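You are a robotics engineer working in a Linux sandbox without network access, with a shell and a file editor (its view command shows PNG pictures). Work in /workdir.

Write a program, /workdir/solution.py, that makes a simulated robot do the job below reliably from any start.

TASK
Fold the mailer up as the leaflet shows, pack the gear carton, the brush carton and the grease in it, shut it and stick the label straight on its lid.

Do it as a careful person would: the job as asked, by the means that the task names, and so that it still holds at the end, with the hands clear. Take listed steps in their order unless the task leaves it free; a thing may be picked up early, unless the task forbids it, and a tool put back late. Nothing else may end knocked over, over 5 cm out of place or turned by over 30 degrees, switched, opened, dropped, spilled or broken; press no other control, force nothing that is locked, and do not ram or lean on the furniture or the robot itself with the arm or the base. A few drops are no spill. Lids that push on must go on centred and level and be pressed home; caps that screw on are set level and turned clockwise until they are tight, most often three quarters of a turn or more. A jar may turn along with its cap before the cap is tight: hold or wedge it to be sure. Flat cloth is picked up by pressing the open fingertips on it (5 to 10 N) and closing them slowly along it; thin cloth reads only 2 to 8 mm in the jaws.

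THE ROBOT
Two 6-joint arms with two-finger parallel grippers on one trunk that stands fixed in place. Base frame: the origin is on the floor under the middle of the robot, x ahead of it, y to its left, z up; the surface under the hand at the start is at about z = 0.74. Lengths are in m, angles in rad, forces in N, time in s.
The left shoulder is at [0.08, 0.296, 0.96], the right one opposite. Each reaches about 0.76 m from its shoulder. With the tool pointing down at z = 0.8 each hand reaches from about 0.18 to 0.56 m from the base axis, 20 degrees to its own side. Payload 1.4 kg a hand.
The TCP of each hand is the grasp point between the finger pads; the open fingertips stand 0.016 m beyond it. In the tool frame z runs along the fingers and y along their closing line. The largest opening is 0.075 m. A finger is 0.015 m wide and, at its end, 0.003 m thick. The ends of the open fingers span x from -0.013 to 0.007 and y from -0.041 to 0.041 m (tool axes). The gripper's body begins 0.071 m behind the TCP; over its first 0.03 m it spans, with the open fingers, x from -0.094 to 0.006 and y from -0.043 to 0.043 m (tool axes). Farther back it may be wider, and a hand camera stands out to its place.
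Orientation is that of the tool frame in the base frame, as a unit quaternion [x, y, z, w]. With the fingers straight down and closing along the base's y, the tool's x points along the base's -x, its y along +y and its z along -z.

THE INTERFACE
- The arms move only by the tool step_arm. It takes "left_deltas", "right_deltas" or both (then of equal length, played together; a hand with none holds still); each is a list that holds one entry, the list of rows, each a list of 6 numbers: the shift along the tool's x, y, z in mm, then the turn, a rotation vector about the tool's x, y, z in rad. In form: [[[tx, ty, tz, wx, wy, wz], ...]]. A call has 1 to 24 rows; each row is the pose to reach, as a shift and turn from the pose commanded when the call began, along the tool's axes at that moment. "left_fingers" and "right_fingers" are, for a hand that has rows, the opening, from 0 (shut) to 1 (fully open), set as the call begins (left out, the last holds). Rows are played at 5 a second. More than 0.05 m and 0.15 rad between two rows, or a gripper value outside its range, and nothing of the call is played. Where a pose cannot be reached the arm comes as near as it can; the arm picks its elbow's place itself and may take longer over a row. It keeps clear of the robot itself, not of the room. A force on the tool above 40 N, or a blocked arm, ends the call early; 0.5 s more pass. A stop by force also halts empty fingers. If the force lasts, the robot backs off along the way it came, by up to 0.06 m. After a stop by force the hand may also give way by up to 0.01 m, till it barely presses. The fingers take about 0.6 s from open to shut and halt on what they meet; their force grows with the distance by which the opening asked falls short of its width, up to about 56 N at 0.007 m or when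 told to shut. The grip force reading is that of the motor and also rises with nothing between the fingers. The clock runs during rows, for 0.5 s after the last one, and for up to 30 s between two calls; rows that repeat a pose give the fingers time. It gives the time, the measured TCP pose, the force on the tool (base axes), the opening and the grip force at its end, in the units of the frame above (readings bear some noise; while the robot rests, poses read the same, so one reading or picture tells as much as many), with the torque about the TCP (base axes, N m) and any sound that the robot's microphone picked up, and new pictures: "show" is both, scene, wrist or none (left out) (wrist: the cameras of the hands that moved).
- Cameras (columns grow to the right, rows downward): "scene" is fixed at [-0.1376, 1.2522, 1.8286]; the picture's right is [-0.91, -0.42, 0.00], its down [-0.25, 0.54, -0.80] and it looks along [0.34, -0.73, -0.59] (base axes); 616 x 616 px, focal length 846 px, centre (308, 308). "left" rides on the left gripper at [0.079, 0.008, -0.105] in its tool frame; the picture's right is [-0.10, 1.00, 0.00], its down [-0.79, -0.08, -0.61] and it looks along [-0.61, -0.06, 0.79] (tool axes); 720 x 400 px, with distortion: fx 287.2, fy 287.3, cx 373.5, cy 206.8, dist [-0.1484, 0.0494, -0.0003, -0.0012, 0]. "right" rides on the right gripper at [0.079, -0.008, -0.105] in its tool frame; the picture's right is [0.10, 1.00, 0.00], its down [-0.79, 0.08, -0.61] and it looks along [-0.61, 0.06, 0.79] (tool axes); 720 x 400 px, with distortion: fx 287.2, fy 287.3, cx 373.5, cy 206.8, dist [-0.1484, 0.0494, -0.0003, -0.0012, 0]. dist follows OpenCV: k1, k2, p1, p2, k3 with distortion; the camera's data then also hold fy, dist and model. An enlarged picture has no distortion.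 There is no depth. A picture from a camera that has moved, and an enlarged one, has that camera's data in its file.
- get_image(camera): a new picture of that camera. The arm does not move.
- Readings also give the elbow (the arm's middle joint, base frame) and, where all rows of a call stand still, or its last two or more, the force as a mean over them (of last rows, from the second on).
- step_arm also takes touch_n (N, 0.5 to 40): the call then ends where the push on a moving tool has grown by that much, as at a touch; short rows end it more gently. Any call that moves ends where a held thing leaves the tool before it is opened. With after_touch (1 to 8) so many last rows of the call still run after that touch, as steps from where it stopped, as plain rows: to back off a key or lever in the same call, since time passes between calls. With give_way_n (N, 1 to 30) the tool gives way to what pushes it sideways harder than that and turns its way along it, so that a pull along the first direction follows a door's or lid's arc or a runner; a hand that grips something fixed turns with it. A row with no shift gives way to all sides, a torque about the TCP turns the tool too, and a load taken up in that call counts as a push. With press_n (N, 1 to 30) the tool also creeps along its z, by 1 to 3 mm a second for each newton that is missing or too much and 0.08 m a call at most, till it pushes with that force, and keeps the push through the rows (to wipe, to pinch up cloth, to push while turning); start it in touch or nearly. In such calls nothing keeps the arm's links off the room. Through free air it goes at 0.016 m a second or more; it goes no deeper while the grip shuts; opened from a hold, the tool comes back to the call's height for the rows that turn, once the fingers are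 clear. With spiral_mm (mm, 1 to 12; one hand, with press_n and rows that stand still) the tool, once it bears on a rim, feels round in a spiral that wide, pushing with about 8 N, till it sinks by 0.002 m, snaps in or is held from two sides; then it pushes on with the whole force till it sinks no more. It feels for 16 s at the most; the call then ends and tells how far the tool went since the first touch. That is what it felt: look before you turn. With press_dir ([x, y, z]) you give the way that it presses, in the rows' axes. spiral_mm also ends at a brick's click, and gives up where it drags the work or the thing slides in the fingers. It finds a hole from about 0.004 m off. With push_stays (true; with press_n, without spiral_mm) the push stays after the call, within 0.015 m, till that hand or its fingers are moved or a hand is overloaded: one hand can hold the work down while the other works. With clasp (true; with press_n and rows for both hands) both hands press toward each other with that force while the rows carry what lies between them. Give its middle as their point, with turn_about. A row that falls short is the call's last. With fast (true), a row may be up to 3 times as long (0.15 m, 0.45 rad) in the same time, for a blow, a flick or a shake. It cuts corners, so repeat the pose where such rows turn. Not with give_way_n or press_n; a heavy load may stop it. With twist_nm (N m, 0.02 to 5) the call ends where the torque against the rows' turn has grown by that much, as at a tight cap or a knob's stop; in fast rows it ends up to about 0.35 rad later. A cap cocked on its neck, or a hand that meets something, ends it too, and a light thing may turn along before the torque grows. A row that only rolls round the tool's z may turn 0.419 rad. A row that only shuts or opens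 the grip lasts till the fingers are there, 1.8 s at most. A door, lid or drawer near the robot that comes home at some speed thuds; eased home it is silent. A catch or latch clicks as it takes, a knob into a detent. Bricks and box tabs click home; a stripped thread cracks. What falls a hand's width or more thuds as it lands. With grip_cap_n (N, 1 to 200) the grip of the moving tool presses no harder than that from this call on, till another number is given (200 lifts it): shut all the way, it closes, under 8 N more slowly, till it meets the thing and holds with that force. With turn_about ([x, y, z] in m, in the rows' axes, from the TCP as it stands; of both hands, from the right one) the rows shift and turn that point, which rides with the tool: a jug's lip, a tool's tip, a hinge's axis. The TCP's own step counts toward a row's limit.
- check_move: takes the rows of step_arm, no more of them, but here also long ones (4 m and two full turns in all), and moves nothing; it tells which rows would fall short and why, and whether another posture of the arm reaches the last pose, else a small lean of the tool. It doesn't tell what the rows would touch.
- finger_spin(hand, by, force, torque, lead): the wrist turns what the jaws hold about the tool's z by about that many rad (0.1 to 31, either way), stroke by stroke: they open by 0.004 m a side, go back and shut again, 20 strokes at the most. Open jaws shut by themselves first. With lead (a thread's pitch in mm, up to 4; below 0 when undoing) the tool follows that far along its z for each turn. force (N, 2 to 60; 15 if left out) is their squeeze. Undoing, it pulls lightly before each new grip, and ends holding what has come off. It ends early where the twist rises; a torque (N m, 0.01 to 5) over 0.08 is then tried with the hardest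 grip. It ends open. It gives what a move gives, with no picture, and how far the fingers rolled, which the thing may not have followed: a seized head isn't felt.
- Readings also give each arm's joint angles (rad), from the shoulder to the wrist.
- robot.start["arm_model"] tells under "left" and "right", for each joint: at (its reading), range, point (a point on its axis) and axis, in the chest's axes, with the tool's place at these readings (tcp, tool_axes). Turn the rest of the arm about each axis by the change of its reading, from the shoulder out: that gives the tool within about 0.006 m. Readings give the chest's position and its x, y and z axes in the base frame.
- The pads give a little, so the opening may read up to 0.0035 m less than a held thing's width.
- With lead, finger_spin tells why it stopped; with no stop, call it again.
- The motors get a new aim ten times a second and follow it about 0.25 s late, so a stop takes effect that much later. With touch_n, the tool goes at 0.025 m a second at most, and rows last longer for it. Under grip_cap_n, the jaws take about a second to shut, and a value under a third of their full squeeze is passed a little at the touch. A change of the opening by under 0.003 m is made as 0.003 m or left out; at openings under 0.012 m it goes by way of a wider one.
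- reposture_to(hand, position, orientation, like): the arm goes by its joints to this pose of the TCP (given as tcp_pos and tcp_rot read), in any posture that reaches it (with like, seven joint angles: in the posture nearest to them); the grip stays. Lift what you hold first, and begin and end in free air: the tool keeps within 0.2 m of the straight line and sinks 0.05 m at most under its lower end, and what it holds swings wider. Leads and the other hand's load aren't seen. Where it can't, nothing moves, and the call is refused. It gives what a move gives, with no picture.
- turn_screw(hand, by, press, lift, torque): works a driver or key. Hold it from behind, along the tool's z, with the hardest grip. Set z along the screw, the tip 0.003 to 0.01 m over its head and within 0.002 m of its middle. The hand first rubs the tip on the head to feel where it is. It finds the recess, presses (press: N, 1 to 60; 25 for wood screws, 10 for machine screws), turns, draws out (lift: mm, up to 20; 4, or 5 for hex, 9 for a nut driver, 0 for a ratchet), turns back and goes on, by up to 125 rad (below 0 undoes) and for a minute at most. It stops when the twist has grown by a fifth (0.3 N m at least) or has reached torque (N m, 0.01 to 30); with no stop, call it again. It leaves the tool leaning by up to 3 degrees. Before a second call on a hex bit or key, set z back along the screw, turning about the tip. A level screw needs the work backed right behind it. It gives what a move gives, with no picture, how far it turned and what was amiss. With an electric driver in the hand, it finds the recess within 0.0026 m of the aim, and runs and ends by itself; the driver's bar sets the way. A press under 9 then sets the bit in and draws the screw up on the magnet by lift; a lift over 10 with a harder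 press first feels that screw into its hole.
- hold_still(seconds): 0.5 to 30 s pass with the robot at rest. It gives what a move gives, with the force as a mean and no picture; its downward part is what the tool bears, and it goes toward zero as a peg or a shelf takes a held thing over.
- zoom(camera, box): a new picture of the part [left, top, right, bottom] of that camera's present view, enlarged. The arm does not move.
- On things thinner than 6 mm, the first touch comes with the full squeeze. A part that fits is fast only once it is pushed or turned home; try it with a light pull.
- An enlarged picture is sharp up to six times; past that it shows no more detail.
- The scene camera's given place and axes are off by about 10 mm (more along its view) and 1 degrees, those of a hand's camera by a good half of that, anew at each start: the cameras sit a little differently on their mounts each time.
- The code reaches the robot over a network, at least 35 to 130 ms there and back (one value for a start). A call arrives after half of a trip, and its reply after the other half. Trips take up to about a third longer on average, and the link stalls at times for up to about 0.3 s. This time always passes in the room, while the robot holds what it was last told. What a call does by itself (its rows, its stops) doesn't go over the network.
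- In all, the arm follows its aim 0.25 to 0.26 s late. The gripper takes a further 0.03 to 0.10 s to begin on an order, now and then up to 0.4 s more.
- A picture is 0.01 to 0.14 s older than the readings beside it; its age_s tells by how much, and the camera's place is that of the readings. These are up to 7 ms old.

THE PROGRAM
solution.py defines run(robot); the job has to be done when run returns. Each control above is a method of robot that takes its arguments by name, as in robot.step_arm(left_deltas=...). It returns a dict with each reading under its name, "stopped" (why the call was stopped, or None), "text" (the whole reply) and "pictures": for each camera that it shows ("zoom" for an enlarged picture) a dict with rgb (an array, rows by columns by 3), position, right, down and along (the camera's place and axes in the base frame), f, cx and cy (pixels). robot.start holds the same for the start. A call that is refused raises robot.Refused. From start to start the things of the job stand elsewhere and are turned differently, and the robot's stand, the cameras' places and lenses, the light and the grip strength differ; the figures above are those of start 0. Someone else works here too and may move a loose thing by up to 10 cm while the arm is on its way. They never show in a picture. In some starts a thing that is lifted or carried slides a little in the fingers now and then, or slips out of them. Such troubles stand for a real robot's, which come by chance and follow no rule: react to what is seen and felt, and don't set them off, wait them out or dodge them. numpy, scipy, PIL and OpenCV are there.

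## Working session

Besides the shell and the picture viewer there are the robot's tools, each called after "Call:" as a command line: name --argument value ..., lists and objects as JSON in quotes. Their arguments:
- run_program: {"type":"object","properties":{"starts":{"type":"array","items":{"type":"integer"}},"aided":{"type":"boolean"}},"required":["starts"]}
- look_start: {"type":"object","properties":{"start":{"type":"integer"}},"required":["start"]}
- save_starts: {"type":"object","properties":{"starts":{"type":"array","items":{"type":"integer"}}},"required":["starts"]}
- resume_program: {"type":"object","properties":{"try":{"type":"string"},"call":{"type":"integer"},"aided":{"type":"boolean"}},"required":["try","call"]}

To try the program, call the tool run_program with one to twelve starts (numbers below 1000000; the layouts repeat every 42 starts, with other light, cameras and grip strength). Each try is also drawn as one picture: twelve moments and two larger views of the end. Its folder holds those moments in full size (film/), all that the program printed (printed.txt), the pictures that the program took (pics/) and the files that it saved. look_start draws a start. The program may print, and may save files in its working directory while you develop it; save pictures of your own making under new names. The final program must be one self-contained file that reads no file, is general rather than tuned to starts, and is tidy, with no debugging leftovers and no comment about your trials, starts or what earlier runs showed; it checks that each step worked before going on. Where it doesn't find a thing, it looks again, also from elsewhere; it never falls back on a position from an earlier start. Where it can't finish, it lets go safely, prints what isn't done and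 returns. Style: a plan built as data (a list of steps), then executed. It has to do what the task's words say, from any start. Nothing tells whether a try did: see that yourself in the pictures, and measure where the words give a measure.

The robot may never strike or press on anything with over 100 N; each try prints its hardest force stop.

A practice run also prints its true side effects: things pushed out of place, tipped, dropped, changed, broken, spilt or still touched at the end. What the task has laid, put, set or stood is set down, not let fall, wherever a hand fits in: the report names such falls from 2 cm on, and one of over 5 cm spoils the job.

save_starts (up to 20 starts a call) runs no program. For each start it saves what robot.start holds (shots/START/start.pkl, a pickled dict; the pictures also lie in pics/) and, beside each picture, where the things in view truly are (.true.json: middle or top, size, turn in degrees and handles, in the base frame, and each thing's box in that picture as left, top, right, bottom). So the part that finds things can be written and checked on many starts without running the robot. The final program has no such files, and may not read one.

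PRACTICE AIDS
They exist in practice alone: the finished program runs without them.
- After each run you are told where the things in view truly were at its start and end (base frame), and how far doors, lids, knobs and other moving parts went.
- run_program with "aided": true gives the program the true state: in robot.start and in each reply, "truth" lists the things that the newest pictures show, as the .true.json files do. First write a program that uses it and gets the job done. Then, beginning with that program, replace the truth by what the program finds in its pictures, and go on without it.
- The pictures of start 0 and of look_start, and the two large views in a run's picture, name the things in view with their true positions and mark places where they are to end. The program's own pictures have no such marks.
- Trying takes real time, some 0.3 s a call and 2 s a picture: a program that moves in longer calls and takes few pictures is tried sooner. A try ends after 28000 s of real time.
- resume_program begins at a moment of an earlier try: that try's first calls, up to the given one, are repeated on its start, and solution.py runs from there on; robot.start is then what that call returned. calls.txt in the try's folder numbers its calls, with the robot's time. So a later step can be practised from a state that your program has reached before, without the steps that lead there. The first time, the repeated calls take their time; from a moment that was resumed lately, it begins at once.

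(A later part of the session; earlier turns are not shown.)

Call:
run_program --starts '[20,36,58,60,61,64,66,69,70,73,75,77]' --aided true

```text
start 20: the program ran to its end; ended at 1628 s after 772 calls; force stops 0; side effects: none; picture: runs/090_start20/film.png
truly, at the start (base frame, m): mailer middle [0.27, -0.018, 0.741], turned -114.0 degrees; gear carton middle [0.234, 0.213, 0.75], turned 106.0 degrees; mailer inside top [0.273, -0.02, 0.743], turned -114.0 degrees; brush carton middle [0.448, 0.149, 0.749], turned 31.0 degrees; grease middle [0.288, 0.322, 0.75], turned 68.0 degrees; label middle [0.36, -0.353, 0.815], turned -60.0 degrees; mailer left inner wall middle [0.345, 0.152, 0.741], turned to 0.0 degrees (shut 90.0, open 0.0); mailer left wall top middle [0.332, 0.123, 0.741], turned to 0.0 degrees (shut 90.0, open 0.0); mailer left outer wall middle [0.319, 0.094, 0.741], turned to -0.0 degrees (shut 90.0, open 0.0); mailer left front ear middle [0.239, 0.121, 0.741], turned to -0.0 degrees (shut 90.0, open 0.0); mailer back wall middle [0.348, -0.053, 0.741], turned to -0.0 degrees (shut 90.0, open 0.0); mailer right outer wall middle [0.22, -0.13, 0.741], turned to -0.0 degrees (shut 90.0, open 0.0); mailer front wall middle [0.192, 0.016, 0.741], turned to 0.0 degrees (shut 90.0, open 0.0); mailer right back ear middle [0.3, -0.157, 0.741], turned to 0.0 degrees (shut 90.0, open 0.0); mailer left back ear middle [0.393, 0.053, 0.741], turned to 0.0 degrees (shut 90.0, open 0.0); mailer right wall top middle [0.207, -0.16, 0.741], turned to 0.0 degrees (shut 90.0, open 0.0)
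truly, at the end (base frame, m): mailer middle [0.438, -0.005, 0.741], turned -59.0 degrees; label middle [0.448, -0.021, 0.799], turned -58.0 degrees; label feeder middle [0.398, -0.332, 0.777], turned -60.0 degrees
truly, parts that move: mailer left inner wall turns from 90 (shut) to 0 (open) degrees: 0 at the start, 0 to 110.4 on the way, 99 at the end; mailer left wall top turns from 90 (shut) to 0 (open) degrees: 0 at the start, 0 to 98.8 on the way, 80.2 at the end; mailer left outer wall turns from 90 (shut) to 0 (open) degrees: -0 at the start, -0 to 90.5 on the way, 89.6 at the end; mailer left front ear turns from 90 (shut) to 0 (open) degrees: -0 at the start, -27.9 to 162.3 on the way, 89.6 at the end; mailer back wall turns from 90 (shut) to 0 (open) degrees: -0 at the start, -0 to 149.2 on the way, 91 at the end; mailer right outer wall turns from 90 (shut) to 0 (open) degrees: -0 at the start, -0 to 90.4 on the way, 89.6 at the end; mailer front wall turns from 90 (shut) to 0 (open) degrees: 0 at the start, 0 to 147.1 on the way, 89.4 at the end; mailer right back ear turns from 90 (shut) to 0 (open) degrees: 0 at the start, -29.9 to 153.3 on the way, 89.5 at the end

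start 36: the program ran to its end; ended at 684 s after 290 calls; force stops 0; side effects: none; picture: runs/090_start36/film.png
truly, at the start (base frame, m): mailer middle [0.317, 0.068, 0.741], turned -84.0 degrees; gear carton middle [0.556, 0.365, 0.75], turned -164.0 degrees; mailer inside top [0.321, 0.068, 0.743], turned -84.0 degrees; brush carton middle [0.388, 0.465, 0.749], turned -4.0 degrees; grease middle [0.429, 0.295, 0.75], turned 25.0 degrees; label middle [0.457, -0.144, 0.815], turned -113.0 degrees; mailer front wall middle [0.232, 0.058, 0.741], turned to 0.0 degrees (shut 90.0, open 0.0); mailer right front ear middle [0.245, -0.056, 0.741], turned to -0.0 degrees (shut 90.0, open 0.0); mailer right outer wall middle [0.33, -0.054, 0.741], turned to -0.0 degrees (shut 90.0, open 0.0); mailer right wall top middle [0.333, -0.086, 0.741], turned to 0.0 degrees (shut 90.0, open 0.0); mailer back wall middle [0.402, 0.077, 0.741], turned to -0.0 degrees (shut 90.0, open 0.0); mailer right back ear middle [0.413, -0.038, 0.741], turned to 0.0 degrees (shut 90.0, open 0.0); mailer right inner wall middle [0.337, -0.118, 0.741], turned to 0.0 degrees (shut 90.0, open 0.0); mailer left front ear middle [0.221, 0.173, 0.741], turned to -0.0 degrees (shut 90.0, open 0.0); mailer left outer wall middle [0.304, 0.189, 0.741], turned to -0.0 degrees (shut 90.0, open 0.0); mailer left inner wall middle [0.297, 0.253, 0.741], turned to 0.0 degrees (shut 90.0, open 0.0)
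truly, at the end (base frame, m): mailer middle [0.33, 0.165, 0.766], turned -78.0 degrees; gear carton middle [0.556, 0.365, 0.75], turned -164.0 degrees; mailer inside top [0.334, 0.166, 0.765], turned -78.0 degrees; brush carton middle [0.388, 0.465, 0.749], turned -4.0 degrees; grease middle [0.527, 0.477, 0.75], turned 18.0 degrees; label middle [0.457, -0.144, 0.815], turned -113.0 degrees; mailer front wall middle [0.286, 0.156, 0.817], turned to 78.3 degrees (shut 90.0, open 0.0); mailer left front ear middle [0.258, 0.267, 0.817], turned to -10.5 degrees (shut 90.0, open 0.0); mailer right front ear middle [0.305, 0.043, 0.817], turned to -10.5 degrees (shut 90.0, open 0.0); mailer right outer wall middle [0.355, 0.046, 0.766], turned to 0.3 degrees (shut 90.0, open 0.0); mailer right wall top middle [0.362, 0.014, 0.766], turned to 0.2 degrees (shut 90.0, open 0.0); mailer left outer wall middle [0.305, 0.285, 0.766], turned to 0.2 degrees (shut 90.0, open 0.0); mailer right back ear middle [0.431, 0.069, 0.742], turned to 0.8 degrees (shut 90.0, open 0.0); mailer right inner wall middle [0.369, -0.017, 0.766], turned to 0.1 degrees (shut 90.0, open 0.0); mailer left wall top middle [0.298, 0.317, 0.766], turned to -0.1 degrees (shut 90.0, open 0.0); mailer right lid wing middle [0.513, 0.098, 0.742], turned to 0.9 degrees (shut 90.0, open 0.0)
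truly, parts that move: mailer front wall turns from 90 (shut) to 0 (open) degrees: 0 at the start, 0 to 145.9 on the way, 78.3 at the end; mailer right front ear turns from 90 (shut) to 0 (open) degrees: -0 at the start, -26.3 to -0 on the way, -10.5 at the end; mailer right outer wall turns from 90 (shut) to 0 (open) degrees: -0 at the start, -0 to 0.5 on the way, 0.3 at the end; mailer right wall top turns from 90 (shut) to 0 (open) degrees: 0 at the start, 0 to 0.3 on the way, 0.2 at the end; mailer back wall turns from 90 (shut) to 0 (open) degrees: -0 at the start, -0.2 to 61.8 on the way, 24.7 at the end; mailer right back ear turns from 90 (shut) to 0 (open) degrees: 0 at the start, 0 to 0.9 on the way, 0.8 at the end; mailer right inner wall turns from 90 (shut) to 0 (open) degrees: 0 at the start, 0 to 0.1 on the way, 0.1 at the end; mailer left front ear turns from 90 (shut) to 0 (open) degrees: -0 at the start, -26.3 to -0 on the way, -10.5 at the end
Setback at 'raise the front wall': the right hand fell short of its path
Setback at 'raise the back wall': the mailer can't be made out
Setback at 'raise the back wall': the mailer can't be made out
Setback at 'raise the back wall': the mailer can't be made out
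Setback at 'raise the back wall': the mailer can't be made out
Stopped because the mailer can't be made out. Not done: raise the back wall, turn in the right ears, turn in the left ea

start 58: the program ran to its end; ended at 1562 s after 720 calls; force stops 0; side effects: none; picture: runs/090_start58/film.png
truly, at the start (base frame, m): mailer middle [0.437, 0.128, 0.741], turned -109.0 degrees; gear carton middle [0.536, 0.394, 0.75], turned -171.0 degrees; mailer inside top [0.441, 0.126, 0.743], turned -109.0 degrees; brush carton middle [0.526, 0.467, 0.749], turned -176.0 degrees; grease middle [0.625, 0.265, 0.75], turned -165.0 degrees; label middle [0.429, -0.24, 0.815], turned -109.0 degrees; mailer right front ear middle [0.32, 0.047, 0.741], turned to -0.0 degrees (shut 90.0, open 0.0); mailer right inner wall middle [0.375, -0.048, 0.741], turned to 0.0 degrees (shut 90.0, open 0.0); mailer right wall top middle [0.386, -0.018, 0.741], turned to 0.0 degrees (shut 90.0, open 0.0); mailer right outer wall middle [0.396, 0.012, 0.741], turned to -0.0 degrees (shut 90.0, open 0.0); mailer front wall middle [0.356, 0.156, 0.741], turned to 0.0 degrees (shut 90.0, open 0.0); mailer right back ear middle [0.478, -0.008, 0.741], turned to 0.0 degrees (shut 90.0, open 0.0); mailer back wall middle [0.518, 0.1, 0.741], turned to -0.0 degrees (shut 90.0, open 0.0); mailer left front ear middle [0.395, 0.264, 0.741], turned to -0.0 degrees (shut 90.0, open 0.0); mailer right lid wing middle [0.564, -0.026, 0.741], turned to 0.0 degrees (shut 90.0, open 0.0); label feeder middle [0.47, -0.254, 0.777], turned -109.0 degrees
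truly, at the end (base frame, m): mailer middle [0.39, 0.025, 0.741], turned -53.0 degrees; label middle [0.402, 0.006, 0.799], turned -53.0 degrees; label feeder middle [0.47, -0.254, 0.777], turned -109.0 degrees
truly, parts that move: mailer right front ear turns from 90 (shut) to 0 (open) degrees: -0 at the start, -18.5 to 162.1 on the way, 89.5 at the end; mailer right inner wall turns from 90 (shut) to 0 (open) degrees: 0 at the start, 0 to 110.7 on the way, 98.1 at the end; mailer right wall top turns from 90 (shut) to 0 (open) degrees: 0 at the start, 0 to 98.6 on the way, 81.1 at the end; mailer right outer wall turns from 90 (shut) to 0 (open) degrees: -0 at the start, -0 to 90.4 on the way, 89.6 at the end; mailer front wall turns from 90 (shut) to 0 (open) degrees: 0 at the start, -0.1 to 143 on the way, 89.4 at the end; mailer right back ear turns from 90 (shut) to 0 (open) degrees: 0 at the start, -29.4 to 153.4 on the way, 89.5 at the end; mailer back wall turns from 90 (shut) to 0 (open) degrees: -0 at the start, -0.2 to 149 on the way, 91 at the end; mailer left front ear turns from 90 (shut) to 0 (open) degrees: -0 at the start, -18.5 to 161.8 on the way, 89.5 at the end
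Setback at 'pack the three items': the left hand has no proper grip

start 60: the program ran to its end; ended at 1473 s after 694 calls; force stops 0; side effects: none; picture: runs/090_start60/film.png
truly, at the start (base frame, m): mailer middle [0.402, 0.131, 0.741], turned -79.0 degrees; gear carton middle [0.478, 0.358, 0.75], turned -31.0 degrees; mailer inside top [0.406, 0.131, 0.743], turned -79.0 degrees; brush carton middle [0.363, 0.412, 0.749], turned 161.0 degrees; grease middle [0.604, 0.341, 0.75], turned 176.0 degrees; label middle [0.44, -0.227, 0.815], turned -61.0 degrees; mailer left inner wall middle [0.367, 0.314, 0.741], turned to 0.0 degrees (shut 90.0, open 0.0); mailer right front ear middle [0.341, 0.002, 0.741], turned to -0.0 degrees (shut 90.0, open 0.0); mailer left wall top middle [0.373, 0.283, 0.741], turned to 0.0 degrees (shut 90.0, open 0.0); mailer left outer wall middle [0.379, 0.251, 0.741], turned to -0.0 degrees (shut 90.0, open 0.0); mailer left front ear middle [0.298, 0.228, 0.741], turned to -0.0 degrees (shut 90.0, open 0.0); mailer front wall middle [0.319, 0.115, 0.741], turned to 0.0 degrees (shut 90.0, open 0.0); mailer right outer wall middle [0.426, 0.01, 0.741], turned to -0.0 degrees (shut 90.0, open 0.0); mailer right wall top middle [0.432, -0.021, 0.741], turned to 0.0 degrees (shut 90.0, open 0.0); mailer left back ear middle [0.463, 0.259, 0.741], turned to 0.0 degrees (shut 90.0, open 0.0); mailer right inner wall middle [0.438, -0.053, 0.741], turned to 0.0 degrees (shut 90.0, open 0.0)
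truly, at the end (base frame, m): mailer middle [0.379, 0.05, 0.741], turned -52.0 degrees; label middle [0.392, 0.033, 0.799], turned -53.0 degrees
truly, parts that move: mailer left inner wall turns from 90 (shut) to 0 (open) degrees: 0 at the start, 0 to 104.5 on the way, 98.2 at the end; mailer right front ear turns from 90 (shut) to 0 (open) degrees: -0 at the start, -11.7 to 165.1 on the way, 89.5 at the end; mailer left wall top turns from 90 (shut) to 0 (open) degrees: 0 at the start, 0 to 98.3 on the way, 81 at the end; mailer left outer wall turns from 90 (shut) to 0 (open) degrees: -0 at the start, -0 to 90.5 on the way, 89.6 at the end; mailer left front ear turns from 90 (shut) to 0 (open) degrees: -0 at the start, -11.7 to 163 on the way, 89.5 at the end; mailer front wall turns from 90 (shut) to 0 (open) degrees: 0 at the start, 0 to 140.4 on the way, 89.4 at the end; mailer right outer wall turns from 90 (shut) to 0 (open) degrees: -0 at the start, -0 to 90.5 on the way, 89.6 at the end; mailer right wall top turns from 90 (shut) to 0 (open) degrees: 0 at the start, -0.3 to 98.4 on the way, 80.2 at the end
Setback at 'stick the label on': the left hand fell short of its path

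start 61: the program ran to its end; ended at 1486 s after 679 calls; force stops 0; side effects: none; picture: runs/090_start61/film.png
truly, at the start (base frame, m): mailer middle [0.481, 0.031, 0.741], turned 138.0 degrees; gear carton middle [0.458, 0.297, 0.75], turned 33.0 degrees; mailer inside top [0.478, 0.028, 0.743], turned 138.0 degrees; brush carton middle [0.586, 0.337, 0.749], turned -8.0 degrees; grease middle [0.401, 0.37, 0.75], turned 113.0 degrees; label middle [0.438, -0.34, 0.815], turned -90.0 degrees; label feeder middle [0.481, -0.34, 0.777], turned -90.0 degrees; mailer right inner wall middle [0.342, 0.155, 0.741], turned to 0.0 degrees (shut 90.0, open 0.0); mailer right wall top middle [0.365, 0.134, 0.741], turned to 0.0 degrees (shut 90.0, open 0.0); mailer right outer wall middle [0.39, 0.112, 0.741], turned to -0.0 degrees (shut 90.0, open 0.0); mailer right front ear middle [0.451, 0.17, 0.741], turned to -0.0 degrees (shut 90.0, open 0.0); mailer right back ear middle [0.339, 0.045, 0.741], turned to 0.0 degrees (shut 90.0, open 0.0); mailer tuck flap middle [0.315, -0.155, 0.741], turned to -0.0 degrees (shut 90.0, open 0.0); mailer left lid wing middle [0.445, -0.165, 0.741], turned to 0.0 degrees (shut 90.0, open 0.0); mailer front wall middle [0.538, 0.095, 0.741], turned to 0.0 degrees (shut 90.0, open 0.0); mailer right lid wing middle [0.291, -0.028, 0.741], turned to 0.0 degrees (shut 90.0, open 0.0)
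truly, at the end (base frame, m): mailer middle [0.415, -0.028, 0.741], turned -59.0 degrees; label middle [0.422, -0.047, 0.799], turned -58.0 degrees; label feeder middle [0.481, -0.34, 0.777], turned -90.0 degrees
truly, parts that move: mailer right inner wall turns from 90 (shut) to 0 (open) degrees: 0 at the start, 0 to 99.3 on the way, 98.1 at the end; mailer right wall top turns from 90 (shut) to 0 (open) degrees: 0 at the start, 0 to 99.5 on the way, 81.1 at the end; mailer right outer wall turns from 90 (shut) to 0 (open) degrees: -0 at the start, -0 to 90.4 on the way, 89.6 at the end; mailer right front ear turns from 90 (shut) to 0 (open) degrees: -0 at the start, -11.8 to 162.8 on the way, 89.5 at the end; mailer right back ear turns from 90 (shut) to 0 (open) degrees: 0 at the start, -31.7 to 154.7 on the way, 89.5 at the end; mailer tuck flap turns from 90 (shut) to 0 (open) degrees: -0 at the start, -0.1 to 135.1 on the way, 88.1 at the end; mailer left lid wing turns from 90 (shut) to 0 (open) degrees: 0 at the start, 0 to 162.6 on the way, 92.9 at the end; mailer front wall turns from 90 (shut) to 0 (open) degrees: 0 at the start, -0.2 to 140.5 on the way, 89.4 at the end

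start 64: the program ran to its end; ended at 1479 s after 691 calls; force stops 0; side effects: none; picture: runs/090_start64/film.png
truly, at the start (base frame, m): mailer middle [0.356, 0.022, 0.741], turned -112.0 degrees; gear carton middle [0.28, 0.237, 0.75], turned 88.0 degrees; mailer inside top [0.36, 0.02, 0.743], turned -112.0 degrees; brush carton middle [0.289, 0.323, 0.749], turned 46.0 degrees; grease middle [0.594, 0.209, 0.75], turned 124.0 degrees; label middle [0.391, -0.306, 0.815], turned -108.0 degrees; mailer left front ear middle [0.321, 0.16, 0.741], turned to -0.0 degrees (shut 90.0, open 0.0); mailer left wall top middle [0.414, 0.165, 0.741], turned to 0.0 degrees (shut 90.0, open 0.0); mailer left inner wall middle [0.425, 0.195, 0.741], turned to 0.0 degrees (shut 90.0, open 0.0); mailer left outer wall middle [0.402, 0.135, 0.741], turned to -0.0 degrees (shut 90.0, open 0.0); mailer right front ear middle [0.235, -0.054, 0.741], turned to -0.0 degrees (shut 90.0, open 0.0); mailer right outer wall middle [0.31, -0.092, 0.741], turned to -0.0 degrees (shut 90.0, open 0.0); mailer front wall middle [0.277, 0.053, 0.741], turned to 0.0 degrees (shut 90.0, open 0.0); mailer right wall top middle [0.298, -0.122, 0.741], turned to 0.0 degrees (shut 90.0, open 0.0); mailer right inner wall middle [0.286, -0.152, 0.741], turned to 0.0 degrees (shut 90.0, open 0.0); mailer left back ear middle [0.477, 0.097, 0.741], turned to 0.0 degrees (shut 90.0, open 0.0)
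truly, at the end (base frame, m): mailer middle [0.41, 0.009, 0.741], turned -54.0 degrees; label middle [0.422, -0.008, 0.799], turned -54.0 degrees; label feeder middle [0.432, -0.32, 0.777], turned -108.0 degrees
truly, parts that move: mailer left front ear turns from 90 (shut) to 0 (open) degrees: -0 at the start, -13.9 to 158.9 on the way, 89.5 at the end; mailer left wall top turns from 90 (shut) to 0 (open) degrees: 0 at the start, -0.4 to 99 on the way, 80.5 at the end; mailer left inner wall turns from 90 (shut) to 0 (open) degrees: 0 at the start, 0 to 109.6 on the way, 98.7 at the end; mailer left outer wall turns from 90 (shut) to 0 (open) degrees: -0 at the start, -0.1 to 90.5 on the way, 89.6 at the end; mailer right front ear turns from 90 (shut) to 0 (open) degrees: -0 at the start, -13.9 to 162.2 on the way, 89.5 at the end; mailer right outer wall turns from 90 (shut) to 0 (open) degrees: -0 at the start, -0 to 90.4 on the way, 89.6 at the end; mailer front wall turns from 90 (shut) to 0 (open) degrees: 0 at the start, 0 to 141.5 on the way, 89.3 at the end; mailer right wall top turns from 90 (shut) to 0 (open) degrees: 0 at the start, 0 to 99.6 on the way, 80.1 at the end
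Setback at 'pack the three items': the left hand has no proper grip

start 66: the program ran to its end; ended at 1475 s after 686 calls; force stops 0; side effects: none; picture: runs/090_start66/film.png
truly, at the start (base frame, m): mailer middle [0.384, -0.078, 0.741], turned -87.0 degrees; gear carton middle [0.52, 0.145, 0.75], turned 146.0 degrees; mailer inside top [0.388, -0.077, 0.743], turned -87.0 degrees; brush carton middle [0.627, 0.237, 0.749], turned -146.0 degrees; grease middle [0.67, 0.111, 0.75], turned 75.0 degrees; label middle [0.467, -0.429, 0.815], turned -88.0 degrees; mailer front wall middle [0.299, -0.083, 0.741], turned to -0.0 degrees (shut 90.0, open 0.0); mailer right front ear middle [0.307, -0.197, 0.741], turned to -0.0 degrees (shut 90.0, open 0.0); mailer right outer wall middle [0.391, -0.2, 0.741], turned to -0.0 degrees (shut 90.0, open 0.0); mailer right wall top middle [0.393, -0.232, 0.741], turned to 0.0 degrees (shut 90.0, open 0.0); mailer left front ear middle [0.293, 0.032, 0.741], turned to -0.0 degrees (shut 90.0, open 0.0); mailer right inner wall middle [0.395, -0.264, 0.741], turned to 0.0 degrees (shut 90.0, open 0.0); mailer back wall middle [0.47, -0.073, 0.741], turned to -0.0 degrees (shut 90.0, open 0.0); mailer right back ear middle [0.475, -0.188, 0.741], turned to 0.0 degrees (shut 90.0, open 0.0); mailer left outer wall middle [0.377, 0.045, 0.741], turned to -0.0 degrees (shut 90.0, open 0.0); mailer left wall top middle [0.375, 0.077, 0.741], turned to 0.0 degrees (shut 90.0, open 0.0)
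truly, at the end (base frame, m): mailer middle [0.391, -0.082, 0.741], turned -61.0 degrees; label middle [0.397, -0.097, 0.799], turned -61.0 degrees
truly, parts that move: mailer front wall turns from 90 (shut) to 0 (open) degrees: -0 at the start, -0 to 141.5 on the way, 89.4 at the end; mailer right front ear turns from 90 (shut) to 0 (open) degrees: -0 at the start, -14 to 161.1 on the way, 89.5 at the end; mailer right outer wall turns from 90 (shut) to 0 (open) degrees: -0 at the start, -0 to 90.5 on the way, 89.6 at the end; mailer right wall top turns from 90 (shut) to 0 (open) degrees: 0 at the start, 0 to 98.8 on the way, 80.5 at the end; mailer left front ear turns from 90 (shut) to 0 (open) degrees: -0 at the start, -14 to 161.9 on the way, 89.5 at the end; mailer right inner wall turns from 90 (shut) to 0 (open) degrees: 0 at the start, 0 to 110.5 on the way, 98.7 at the end; mailer back wall turns from 90 (shut) to 0 (open) degrees: -0 at the start, -0.3 to 149.4 on the way, 91.1 at the end; mailer right back ear turns from 90 (shut) to 0 (open) degrees: 0 at the start, -30.9 to 156.3 on the way, 89.5 at the end

start 69: the program ran to its end; ended at 1497 s after 684 calls; force stops 0; side effects: none; picture: runs/090_start69/film.png
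truly, at the start (base frame, m): mailer middle [0.481, 0.046, 0.741], turned -145.0 degrees; gear carton middle [0.548, 0.316, 0.75], turned 147.0 degrees; mailer inside top [0.483, 0.043, 0.743], turned -145.0 degrees; brush carton middle [0.444, 0.271, 0.749], turned 146.0 degrees; grease middle [0.344, 0.259, 0.75], turned -43.0 degrees; label middle [0.377, -0.4, 0.815], turned -66.0 degrees; mailer right inner wall middle [0.328, -0.061, 0.741], turned to 0.0 degrees (shut 90.0, open 0.0); mailer right wall top middle [0.354, -0.043, 0.741], turned to 0.0 degrees (shut 90.0, open 0.0); mailer right front ear middle [0.338, 0.049, 0.741], turned to -0.0 degrees (shut 90.0, open 0.0); mailer right outer wall middle [0.381, -0.024, 0.741], turned to -0.0 degrees (shut 90.0, open 0.0); mailer front wall middle [0.431, 0.116, 0.741], turned to 0.0 degrees (shut 90.0, open 0.0); mailer right back ear middle [0.435, -0.089, 0.741], turned to 0.0 degrees (shut 90.0, open 0.0); mailer left front ear middle [0.526, 0.181, 0.741], turned to -0.0 degrees (shut 90.0, open 0.0); mailer right lid wing middle [0.495, -0.152, 0.741], turned to 0.0 degrees (shut 90.0, open 0.0); mailer back wall middle [0.53, -0.024, 0.741], turned to -0.0 degrees (shut 90.0, open 0.0); mailer left outer wall middle [0.581, 0.117, 0.741], turned to -0.0 degrees (shut 90.0, open 0.0)
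truly, at the end (base frame, m): mailer middle [0.445, -0.064, 0.741], turned -62.0 degrees; label middle [0.453, -0.079, 0.799], turned -61.0 degrees; label feeder middle [0.416, -0.383, 0.777], turned -66.0 degrees
truly, parts that move: mailer right inner wall turns from 90 (shut) to 0 (open) degrees: 0 at the start, 0 to 110.1 on the way, 98.6 at the end; mailer right wall top turns from 90 (shut) to 0 (open) degrees: 0 at the start, 0 to 98.6 on the way, 80.6 at the end; mailer right front ear turns from 90 (shut) to 0 (open) degrees: -0 at the start, -13.7 to 160 on the way, 89.5 at the end; mailer right outer wall turns from 90 (shut) to 0 (open) degrees: -0 at the start, -0 to 90.5 on the way, 89.6 at the end; mailer front wall turns from 90 (shut) to 0 (open) degrees: 0 at the start, -0.1 to 141.4 on the way, 89.3 at the end; mailer right back ear turns from 90 (shut) to 0 (open) degrees: 0 at the start, -28.5 to 156 on the way, 89.5 at the end; mailer left front ear turns from 90 (shut) to 0 (open) degrees: -0 at the start, -13.7 to 161.2 on the way, 89.5 at the end; mailer right lid wing turns from 90 (shut) to 0 (open) degrees: 0 at the start, 0 to 159.6 on the way, 91.1 at the end

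start 70: the program ran to its end; ended at 1557 s after 732 calls; force stops 0; side effects: none; picture: runs/090_start70/film.png
truly, at the start (base frame, m): mailer middle [0.453, 0.048, 0.741], turned -126.0 degrees; gear carton middle [0.55, 0.337, 0.75], turned -93.0 degrees; mailer inside top [0.456, 0.045, 0.743], turned -126.0 degrees; brush carton middle [0.339, 0.295, 0.749], turned 74.0 degrees; grease middle [0.64, 0.282, 0.75], turned 25.0 degrees; label middle [0.491, -0.276, 0.815], turned -127.0 degrees; mailer right front ear middle [0.317, 0.005, 0.741], turned to -0.0 degrees (shut 90.0, open 0.0); mailer right inner wall middle [0.343, -0.103, 0.741], turned to 0.0 degrees (shut 90.0, open 0.0); mailer right wall top middle [0.362, -0.077, 0.741], turned to 0.0 degrees (shut 90.0, open 0.0); mailer right outer wall middle [0.381, -0.051, 0.741], turned to -0.0 degrees (shut 90.0, open 0.0); mailer front wall middle [0.384, 0.098, 0.741], turned to 0.0 degrees (shut 90.0, open 0.0); mailer left front ear middle [0.453, 0.19, 0.741], turned to -0.0 degrees (shut 90.0, open 0.0); mailer right back ear middle [0.453, -0.095, 0.741], turned to 0.0 degrees (shut 90.0, open 0.0); mailer left outer wall middle [0.526, 0.146, 0.741], turned to -0.0 degrees (shut 90.0, open 0.0); mailer back wall middle [0.522, -0.003, 0.741], turned to -0.0 degrees (shut 90.0, open 0.0); mailer left wall top middle [0.545, 0.173, 0.741], turned to 0.0 degrees (shut 90.0, open 0.0)
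truly, at the end (base frame, m): mailer middle [0.435, -0.005, 0.741], turned -64.0 degrees; label middle [0.439, -0.025, 0.799], turned -63.0 degrees; label feeder middle [0.525, -0.302, 0.777], turned -127.0 degrees
truly, parts that move: mailer right front ear turns from 90 (shut) to 0 (open) degrees: -0 at the start, -18.9 to 161.9 on the way, 89.5 at the end; mailer right inner wall turns from 90 (shut) to 0 (open) degrees: 0 at the start, 0 to 108.6 on the way, 98.4 at the end; mailer right wall top turns from 90 (shut) to 0 (open) degrees: 0 at the start, 0 to 98.8 on the way, 80.8 at the end; mailer right outer wall turns from 90 (shut) to 0 (open) degrees: -0 at the start, -0 to 90.5 on the way, 89.6 at the end; mailer front wall turns from 90 (shut) to 0 (open) degrees: 0 at the start, 0 to 143.2 on the way, 89.4 at the end; mailer left front ear turns from 90 (shut) to 0 (open) degrees: -0 at the start, -18.9 to 158.2 on the way, 89.5 at the end; mailer right back ear turns from 90 (shut) to 0 (open) degrees: 0 at the start, -30.3 to 152.7 on the way, 89.5 at the end; mailer left outer wall turns from 90 (shut) to 0 (open) degrees: -0 at the start, -0.3 to 90.5 on the way, 89.6 at the end

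start 73: the program ran to its end; ended at 1497 s after 703 calls; force stops 0; side effects: none; picture: runs/090_start73/film.png
truly, at the start (base frame, m): mailer middle [0.306, 0.021, 0.741], turned -100.0 degrees; gear carton middle [0.559, 0.208, 0.75], turned -58.0 degrees; mailer inside top [0.31, 0.02, 0.743], turned -100.0 degrees; brush carton middle [0.481, 0.172, 0.749], turned -154.0 degrees; grease middle [0.433, 0.289, 0.75], turned -1.0 degrees; label middle [0.49, -0.343, 0.815], turned -52.0 degrees; mailer right outer wall middle [0.284, -0.1, 0.741], turned to -0.0 degrees (shut 90.0, open 0.0); mailer right front ear middle [0.202, -0.077, 0.741], turned to -0.0 degrees (shut 90.0, open 0.0); mailer right wall top middle [0.278, -0.131, 0.741], turned to 0.0 degrees (shut 90.0, open 0.0); mailer right inner wall middle [0.272, -0.163, 0.741], turned to 0.0 degrees (shut 90.0, open 0.0); mailer right back ear middle [0.368, -0.107, 0.741], turned to 0.0 degrees (shut 90.0, open 0.0); mailer front wall middle [0.222, 0.036, 0.741], turned to 0.0 degrees (shut 90.0, open 0.0); mailer back wall middle [0.39, 0.006, 0.741], turned to -0.0 degrees (shut 90.0, open 0.0); mailer right lid wing middle [0.455, -0.111, 0.741], turned to 0.0 degrees (shut 90.0, open 0.0); mailer lid middle [0.473, -0.009, 0.741], turned to -0.0 degrees (shut 90.0, open 0.0); mailer left front ear middle [0.244, 0.149, 0.741], turned to -0.0 degrees (shut 90.0, open 0.0)
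truly, at the end (base frame, m): mailer middle [0.426, -0.019, 0.741], turned -59.0 degrees; label middle [0.434, -0.039, 0.799], turned -58.0 degrees
truly, parts that move: mailer right outer wall turns from 90 (shut) to 0 (open) degrees: -0 at the start, -0 to 90.4 on the way, 89.6 at the end; mailer right front ear turns from 90 (shut) to 0 (open) degrees: -0 at the start, -14.2 to 159.3 on the way, 89.5 at the end; mailer right wall top turns from 90 (shut) to 0 (open) degrees: 0 at the start, -0.3 to 98.6 on the way, 80.9 at the end; mailer right inner wall turns from 90 (shut) to 0 (open) degrees: 0 at the start, 0 to 108.7 on the way, 98.3 at the end; mailer right back ear turns from 90 (shut) to 0 (open) degrees: 0 at the start, -32.4 to 153.4 on the way, 89.5 at the end; mailer front wall turns from 90 (shut) to 0 (open) degrees: 0 at the start, 0 to 141.6 on the way, 89.3 at the end; mailer back wall turns from 90 (shut) to 0 (open) degrees: -0 at the start, -0.1 to 149.8 on the way, 91.1 at the end; mailer right lid wing turns from 90 (shut) to 0 (open) degrees: 0 at the start, 0 to 157.9 on the way, 89 at the end

start 75: the program ran to its end; ended at 1444 s after 684 calls; force stops 0; side effects: none; picture: runs/090_start75/film.png
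truly, at the start (base frame, m): mailer middle [0.39, -0.058, 0.741], turned -87.0 degrees; gear carton middle [0.404, 0.246, 0.75], turned 99.0 degrees; mailer inside top [0.394, -0.058, 0.743], turned -87.0 degrees; brush carton middle [0.519, 0.142, 0.749], turned 171.0 degrees; grease middle [0.608, 0.259, 0.75], turned 99.0 degrees; label middle [0.564, -0.284, 0.815], turned -111.0 degrees; mailer front wall middle [0.305, -0.063, 0.741], turned to 0.0 degrees (shut 90.0, open 0.0); mailer right front ear middle [0.312, -0.177, 0.741], turned to -0.0 degrees (shut 90.0, open 0.0); mailer left inner wall middle [0.381, 0.128, 0.741], turned to 0.0 degrees (shut 90.0, open 0.0); mailer right outer wall middle [0.396, -0.181, 0.741], turned to -0.0 degrees (shut 90.0, open 0.0); mailer left wall top middle [0.383, 0.096, 0.741], turned to 0.0 degrees (shut 90.0, open 0.0); mailer left front ear middle [0.301, 0.052, 0.741], turned to -0.0 degrees (shut 90.0, open 0.0); mailer right wall top middle [0.398, -0.213, 0.741], turned to 0.0 degrees (shut 90.0, open 0.0); mailer back wall middle [0.476, -0.054, 0.741], turned to -0.0 degrees (shut 90.0, open 0.0); mailer left outer wall middle [0.384, 0.064, 0.741], turned to -0.0 degrees (shut 90.0, open 0.0); mailer right back ear middle [0.48, -0.169, 0.741], turned to 0.0 degrees (shut 90.0, open 0.0)
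truly, at the end (base frame, m): mailer middle [0.405, -0.117, 0.741], turned -67.0 degrees; label middle [0.409, -0.14, 0.799], turned -68.0 degrees
truly, parts that move: mailer front wall turns from 90 (shut) to 0 (open) degrees: 0 at the start, 0 to 141.5 on the way, 89.4 at the end; mailer right front ear turns from 90 (shut) to 0 (open) degrees: -0 at the start, -13.9 to 161.9 on the way, 89.5 at the end; mailer left inner wall turns from 90 (shut) to 0 (open) degrees: 0 at the start, 0 to 109.9 on the way, 98.6 at the end; mailer right outer wall turns from 90 (shut) to 0 (open) degrees: -0 at the start, -0.1 to 90.4 on the way, 89.6 at the end; mailer left wall top turns from 90 (shut) to 0 (open) degrees: 0 at the start, 0 to 98.4 on the way, 80.6 at the end; mailer left front ear turns from 90 (shut) to 0 (open) degrees: -0 at the start, -13.9 to 160.6 on the way, 89.5 at the end; mailer right wall top turns from 90 (shut) to 0 (open) degrees: 0 at the start, -0.3 to 99.4 on the way, 80.3 at the end; mailer back wall turns from 90 (shut) to 0 (open) degrees: -0 at the start, -0 to 149.3 on the way, 91 at the end

start 77: the program ran to its end; ended at 1506 s after 690 calls; force stops 0; side effects: none; picture: runs/090_start77/film.png
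truly, at the start (base frame, m): mailer middle [0.351, 0.108, 0.741], turned -94.0 degrees; gear carton middle [0.352, 0.381, 0.75], turned -135.0 degrees; mailer inside top [0.355, 0.108, 0.743], turned -94.0 degrees; brush carton middle [0.483, 0.361, 0.749], turned -114.0 degrees; grease middle [0.25, 0.45, 0.75], turned -147.0 degrees; label middle [0.36, -0.322, 0.815], turned -105.0 degrees; label feeder middle [0.402, -0.333, 0.777], turned -105.0 degrees; mailer left inner wall middle [0.362, 0.295, 0.741], turned to 0.0 degrees (shut 90.0, open 0.0); mailer left front ear middle [0.274, 0.228, 0.741], turned to -0.0 degrees (shut 90.0, open 0.0); mailer left wall top middle [0.36, 0.263, 0.741], turned to 0.0 degrees (shut 90.0, open 0.0); mailer left outer wall middle [0.358, 0.231, 0.741], turned to -0.0 degrees (shut 90.0, open 0.0); mailer left back ear middle [0.442, 0.218, 0.741], turned to 0.0 degrees (shut 90.0, open 0.0); mailer front wall middle [0.266, 0.114, 0.741], turned to 0.0 degrees (shut 90.0, open 0.0); mailer right inner wall middle [0.339, -0.078, 0.741], turned to 0.0 degrees (shut 90.0, open 0.0); mailer left lid wing middle [0.527, 0.201, 0.741], turned to 0.0 degrees (shut 90.0, open 0.0); mailer back wall middle [0.436, 0.103, 0.741], turned to -0.0 degrees (shut 90.0, open 0.0)
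truly, at the end (base frame, m): mailer middle [0.403, -0.023, 0.741], turned -56.0 degrees; label middle [0.41, -0.044, 0.799], turned -56.0 degrees
truly, parts that move: mailer left inner wall turns from 90 (shut) to 0 (open) degrees: 0 at the start, 0 to 110.5 on the way, 98.6 at the end; mailer left front ear turns from 90 (shut) to 0 (open) degrees: -0 at the start, -14.7 to 157.5 on the way, 89.5 at the end; mailer left wall top turns from 90 (shut) to 0 (open) degrees: 0 at the start, 0 to 98.5 on the way, 80.6 at the end; mailer left outer wall turns from 90 (shut) to 0 (open) degrees: -0 at the start, -0 to 90.4 on the way, 89.6 at the end; mailer left back ear turns from 90 (shut) to 0 (open) degrees: 0 at the start, -30.1 to 158.9 on the way, 89.5 at the end; mailer front wall turns from 90 (shut) to 0 (open) degrees: 0 at the start, 0 to 141.9 on the way, 89.4 at the end; mailer right inner wall turns from 90 (shut) to 0 (open) degrees: 0 at the start, 0 to 110.4 on the way, 99 at the end; mailer left lid wing turns from 90 (shut) to 0 (open) degrees: 0 at the start, 0 to 159.8 on the way, 89.6 at the end
```

```bash
cd /workdir; grep -n -A200 '^## raise the front wall' runs/090_start36/log.txt | cut -c1-200 | head -130; for d in runs/090_*; do echo -n "$(basename $d): "; grep 'try [1-9]' $d/log.txt | awk '{print $2,$(NF-1)}' | tr '\n' ';'; echo; done
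```

```text
88:## raise the front wall | call 153 t 342 pics 46 cpu 69 real 665
89-  take R+1 Pin 153
90-     . 154 R [-94 -1 4] m[-0 -1 0] F[-0 0 -0] w50.2  box[0.3 -1.1 0.1]
91-     . 155 R [-92 -2 72] m[-2 -0 2] F[-0 -0 0] w50.2  box[0.3 -1.1 0.1]
92-   measure [160, 161] [326 107 37] moved[1.7 -1.5 0.1] 0.2s sc 153 ag 0.96 err[1.4 -0.5 0.1] 
93-     . 162 L [-27 29 13] m[2 0 1] F[-1 -0 1] w44.2  box[-1.4 0.5 -0.1]
94-     . 163 L [-25 29 5] m[0 -0 1] F[-1 -0 2] w44.2  box[-1.4 0.5 -0.1]
95-     . 164 L [-25 29 5] m[0 -0 1] F[-1 -0 -3] w44.2  box[-1.4 0.5 -0.1]
96-     . 165 L [-26 30 6] m[1 -1 1] F[-0 -1 -9] w44.2  box[-1.4 0.5 -0.1]
97-     . 166 L [-27 30 5] m[2 -1 1] F[-1 -1 -13] w44.2  box[-1.5 0.4 0.2]
98-  do front_moves  R+1 Pin try 0 166
99-   >> 169 right hand out of reach, approached as far as the arm can: row 4 (row 4: the arm would meet the robot's body; short by 0
100-!!!! Setback at 'raise the front wall': the right hand fell short of its path
101-  let go 169
102-   >> 170 right hand out of reach, approached as far as the arm can: row 1 (row 1: the arm would meet the robot's body; short by 0
103-     . 174 L [-24 30 15] m[-1 -1 -0] F[-0 -0 0] w44.2  box[-1.5 0.4 0.2]
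104-     . 175 L [-24 30 86] m[-1 -1 -0] F[-0 -0 0] w44.2  box[-1.4 0.3 0.1]
105-   measure [177, 178] [325 108 37] moved[-1.5 0.7 0.1] 0.3s sc 199 ag 0.99 err[-0.1 0.2 0.2] front=29(29)
106-  take R+1 Pin 178
107-   measure [180, 181] [326 108 37] moved[0.8 -0.2 0.1] 0.2s sc 147 ag 0.94 err[0.7 0.2 0.0] 
108-     . 182 L [-27 29 15] m[2 -0 -1] F[1 0 -3] w43.5  box[-0.8 -0.1 0.0]
109-     . 183 L [-26 29 7] m[1 -0 -0] F[1 0 -2] w43.5  box[-0.8 -0.1 0.0]
110-     . 184 L [-27 29 5] m[2 -0 1] F[-0 -0 -4] w43.5  box[-0.8 -0.1 0.0]
111-     . 185 L [-27 30 5] m[2 -1 1] F[0 -0 -10] w43.5  box[-0.8 -0.1 0.0]
112-     . 186 L [-29 29 5] m[3 0 1] F[0 -0 -15] w43.5  box[-0.8 -0.1 0.0]
113-  do front_moves  R+1 Pin try 0 186
114-     . 187 R [45 -114 1] m[-0 0 7] F[4 -6 10] w0.0  box[-0.7 -0.2 -0.0]
115-     . 188 R [48 -105 5] m[-3 2 14] F[5 -5 16] w0.0  box[-0.5 0.1 -0.1]
116-     . 189 R [47 -97 18] m[-2 4 15] F[4 -3 12] w0.0 front=46 box[-0.5 0.1 -0.1]
117-     . 190 R [47 -76 34] m[-2 10 14] F[2 1 7] w0.0 front=74 box[-0.5 0.1 -0.1]
118-     . 191 R [46 -55 14] m[-1 36 17] F[2 4 1] w0.0 front=111 box[-0.6 0.3 0.0]
119-     . 196 R [47 -79 81] m[-2 -1 13] F[3 -4 8] w0.0 front=65 box[-0.5 0.4 0.2]
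120-   desync right [-1 10 37 -49 -0 6]
121-   measure [199, 200, 201] [326 109 37] moved[-0.9 1.1 0.2] 0.5s sc 239 ag 0.94 err[-0.4 0.9 0.2] front=64(65)
122-  do front_moves  R+1 Pin try 1 201
123-     . 203 R [45 -94 38] m[-0 1 1] F[0 -0 1] w0.0  box[0.4 -0.7 0.0]
124-     . 204 R [46 -68 46] m[-1 -10 -2] F[1 1 2] w0.0 front=81 box[0.4 -0.7 0.0]
125-     . 205 R [46 -59 48] m[-1 -5 1] F[1 1 2] w0.0 front=91 box[0.4 -0.7 0.0]
126-     . 206 R [47 -44 46] m[-2 4 1] F[-0 3 -1] w0.0 front=110 box[0.4 -0.7 0.0]
127-     . 207 R [46 -26 34] m[-1 10 -7] F[-1 3 -6] w0.0 front=137 rfe=-5 lfe=-5 box[0.4 -0.7 0.0]
128-     . 212 R [46 -78 93] m[-1 1 2] F[0 -0 1] w0.0 front=85 rfe=-10 lfe=-10 box[0.4 -0.7 0.0]
129-   measure [214, 215, 216] [326 108 37] moved[1.2 -0.4 -0.1] 1.8s sc 138 ag 0.82 err[0.8 0.4 0.1] front=85(85)
130-## raise the back wall | call 216 t 452 pics 58 cpu 77 real 786
131-  take L-1 WallPinch 216
132-     . 217 L [-26 29 14] m[0 -0 0] F[0 -0 -0] w43.5  box[-0.8 -0.4 -0.1]
133-     . 218 L [-26 29 88] m[1 -1 -1] F[2 0 -2] w43.5  box[-0.8 -0.3 0.1]
134-   measure [222, 223] [326 109 37] moved[-0.5 0.4 0.2] 0.2s sc 203 ag 0.92 err[0.3 0.7 0.1] 
135-     . 224 R [51 -63 67] m[1 2 0] F[0 -0 0] w32.0  box[-0.3 -0.7 -0.1]
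136-     . 225 R [51 -63 37] m[1 2 0] F[0 -0 0] w32.0  box[-0.3 -0.7 -0.1]
137-     . 226 R [52 -59 37] m[-0 3 0] F[0 0 0] w2.6 front=90 box[-1.6 -5.0 1.4]
138-     . 227 R [52 -60 36] m[0 3 1] F[0 0 -8] w2.6  box[-1.4 -5.1 1.2]
139-  carry to [344 167 14] 227
140-     . 228 R [-11 -27 36] m[-0 3 1] F[0 0 0] w2.6 back=25 box[-37.2 44.9 -22.6]
141-     . 229 R [53 -60 36] m[-1 3 1] F[1 -0 -7] w2.6  box[0.5 -4.3 1.1]
142-   measure [231, 232, 233] [340 165 15] moved[0.8 -4.2 1.2] 0.7s sc 188 ag 0.86 err[0.4 0.2 -0.1] 
143-  take L-1 Pin 233
144-     . 234 R [51 -57 36] m[-1 3 1] F[1 -0 1] w2.6  box[-0.3 0.2 -0.2]
145-     . 235 R [51 -57 35] m[-1 3 2] F[1 -0 1] w27.5 front=85 box[-0.3 2.9 -0.2] tilt 15
146-     . 236 R [52 -56 115] m[-2 2 2] F[0 -0 1] w27.5 front=78 box[-0.4 -1.9 -3.0] tilt 25
147-   measure [238, 239] [340 165 15] moved[0.0 0.0 -0.0] 10.4s UNSOUND err[0.2 3.3 3.0] front=90(78)
148-   measure [242, 243] [340 165 15] moved[0.0 0.0 -0.0] 10.4s UNSOUND err[0.3 3.3 3.0] front=90(78)
149-   measure [246, 247] [340 165 15] moved[0.0 0.0 -0.0] 7.3s UNSOUND err[0.3 1.9 3.0] front=90(78)
150-   measure [250, 251] [340 165 15] moved[0.0 0.0 -0.0] 11.0s UNSOUND err[0.3 3.3 3.0] front=90(78)
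151-!!!! Setback at 'raise the back wall': the mailer can't be made out
152-  let go 252
153-   measure [254, 255] [340 165 15] moved[0.0 0.0 -0.0] 10.8s UNSOUND err[0.2 3.3 3.0] front=90(78) back=26(25)
154-   measure [258, 259] [340 165 15] moved[0.0 0.0 -0.0] 11.1s UNSOUND err[0.2 3.3 3.0] front=90(78) back=26(25)
155-   measure [262, 263] [340 165 15] moved[0.0 0.0 -0.0] 13.1s UNSOUND err[0.3 1.9 3.0] front=90(78) back=26(25)
156-!!!! Setback at 'raise the back wall': the mailer can't be made out
157-  let go 264
158-   measure [267, 268] [340 165 15] moved[0.0 0.0 -0.0] 12.5s UNSOUND err[0.2 3.3 3.0] front=90(78) back=26(25)
159-   measure [271, 272] [340 165 15] moved[0.0 0.0 -0.0] 10.0s UNSOUND err[0.3 3.3 3.0] front=90(78) back=26(25)
160-   measure [275, 276] [340 165 15] moved[0.0 0.0 -0.0] 10.3s UNSOUND err[0.4 3.2 3.0] front=90(78) back=26(25)
161-!!!! Setback at 'raise the back wall': the mailer can't be made out
162-  let go 277
163-   measure [280, 281] [340 165 15] moved[0.0 0.0 -0.0] 11.9s UNSOUND err[0.4 3.2 3.0] front=90(78) back=26(25)
164-   measure [284, 285] [340 165 15] moved[0.0 0.0 -0.0] 14.6s UNSOUND err[0.3 3.3 3.0] front=90(78) back=26(25)
165-   measure [288, 289] [340 165 15] moved[0.0 0.0 -0.0] 15.7s UNSOUND err[0.3 1.9 3.0] front=90(78) back=26(25)
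166-!!!! Setback at 'raise the back wall': the mailer can't be made out
167-!!!! Stopped because the mailer can't be made out. Not done: raise the back wall, turn in the right ears, turn in the left ears, roll and lock the left wall, roll and lock the right wall, pack the
168-## end call 290 t 681 pics 102 cpu 234 real 1177
090_start20: front_moves 1;ear_moves 1;press_lid_moves 1;
090_start36: front_moves 1;
090_start58: 
090_start60: 
090_start61: 
090_start64: 
090_start66: 
090_start69: 
090_start70: 
090_start73: 
090_start75: 
090_start77: 
```

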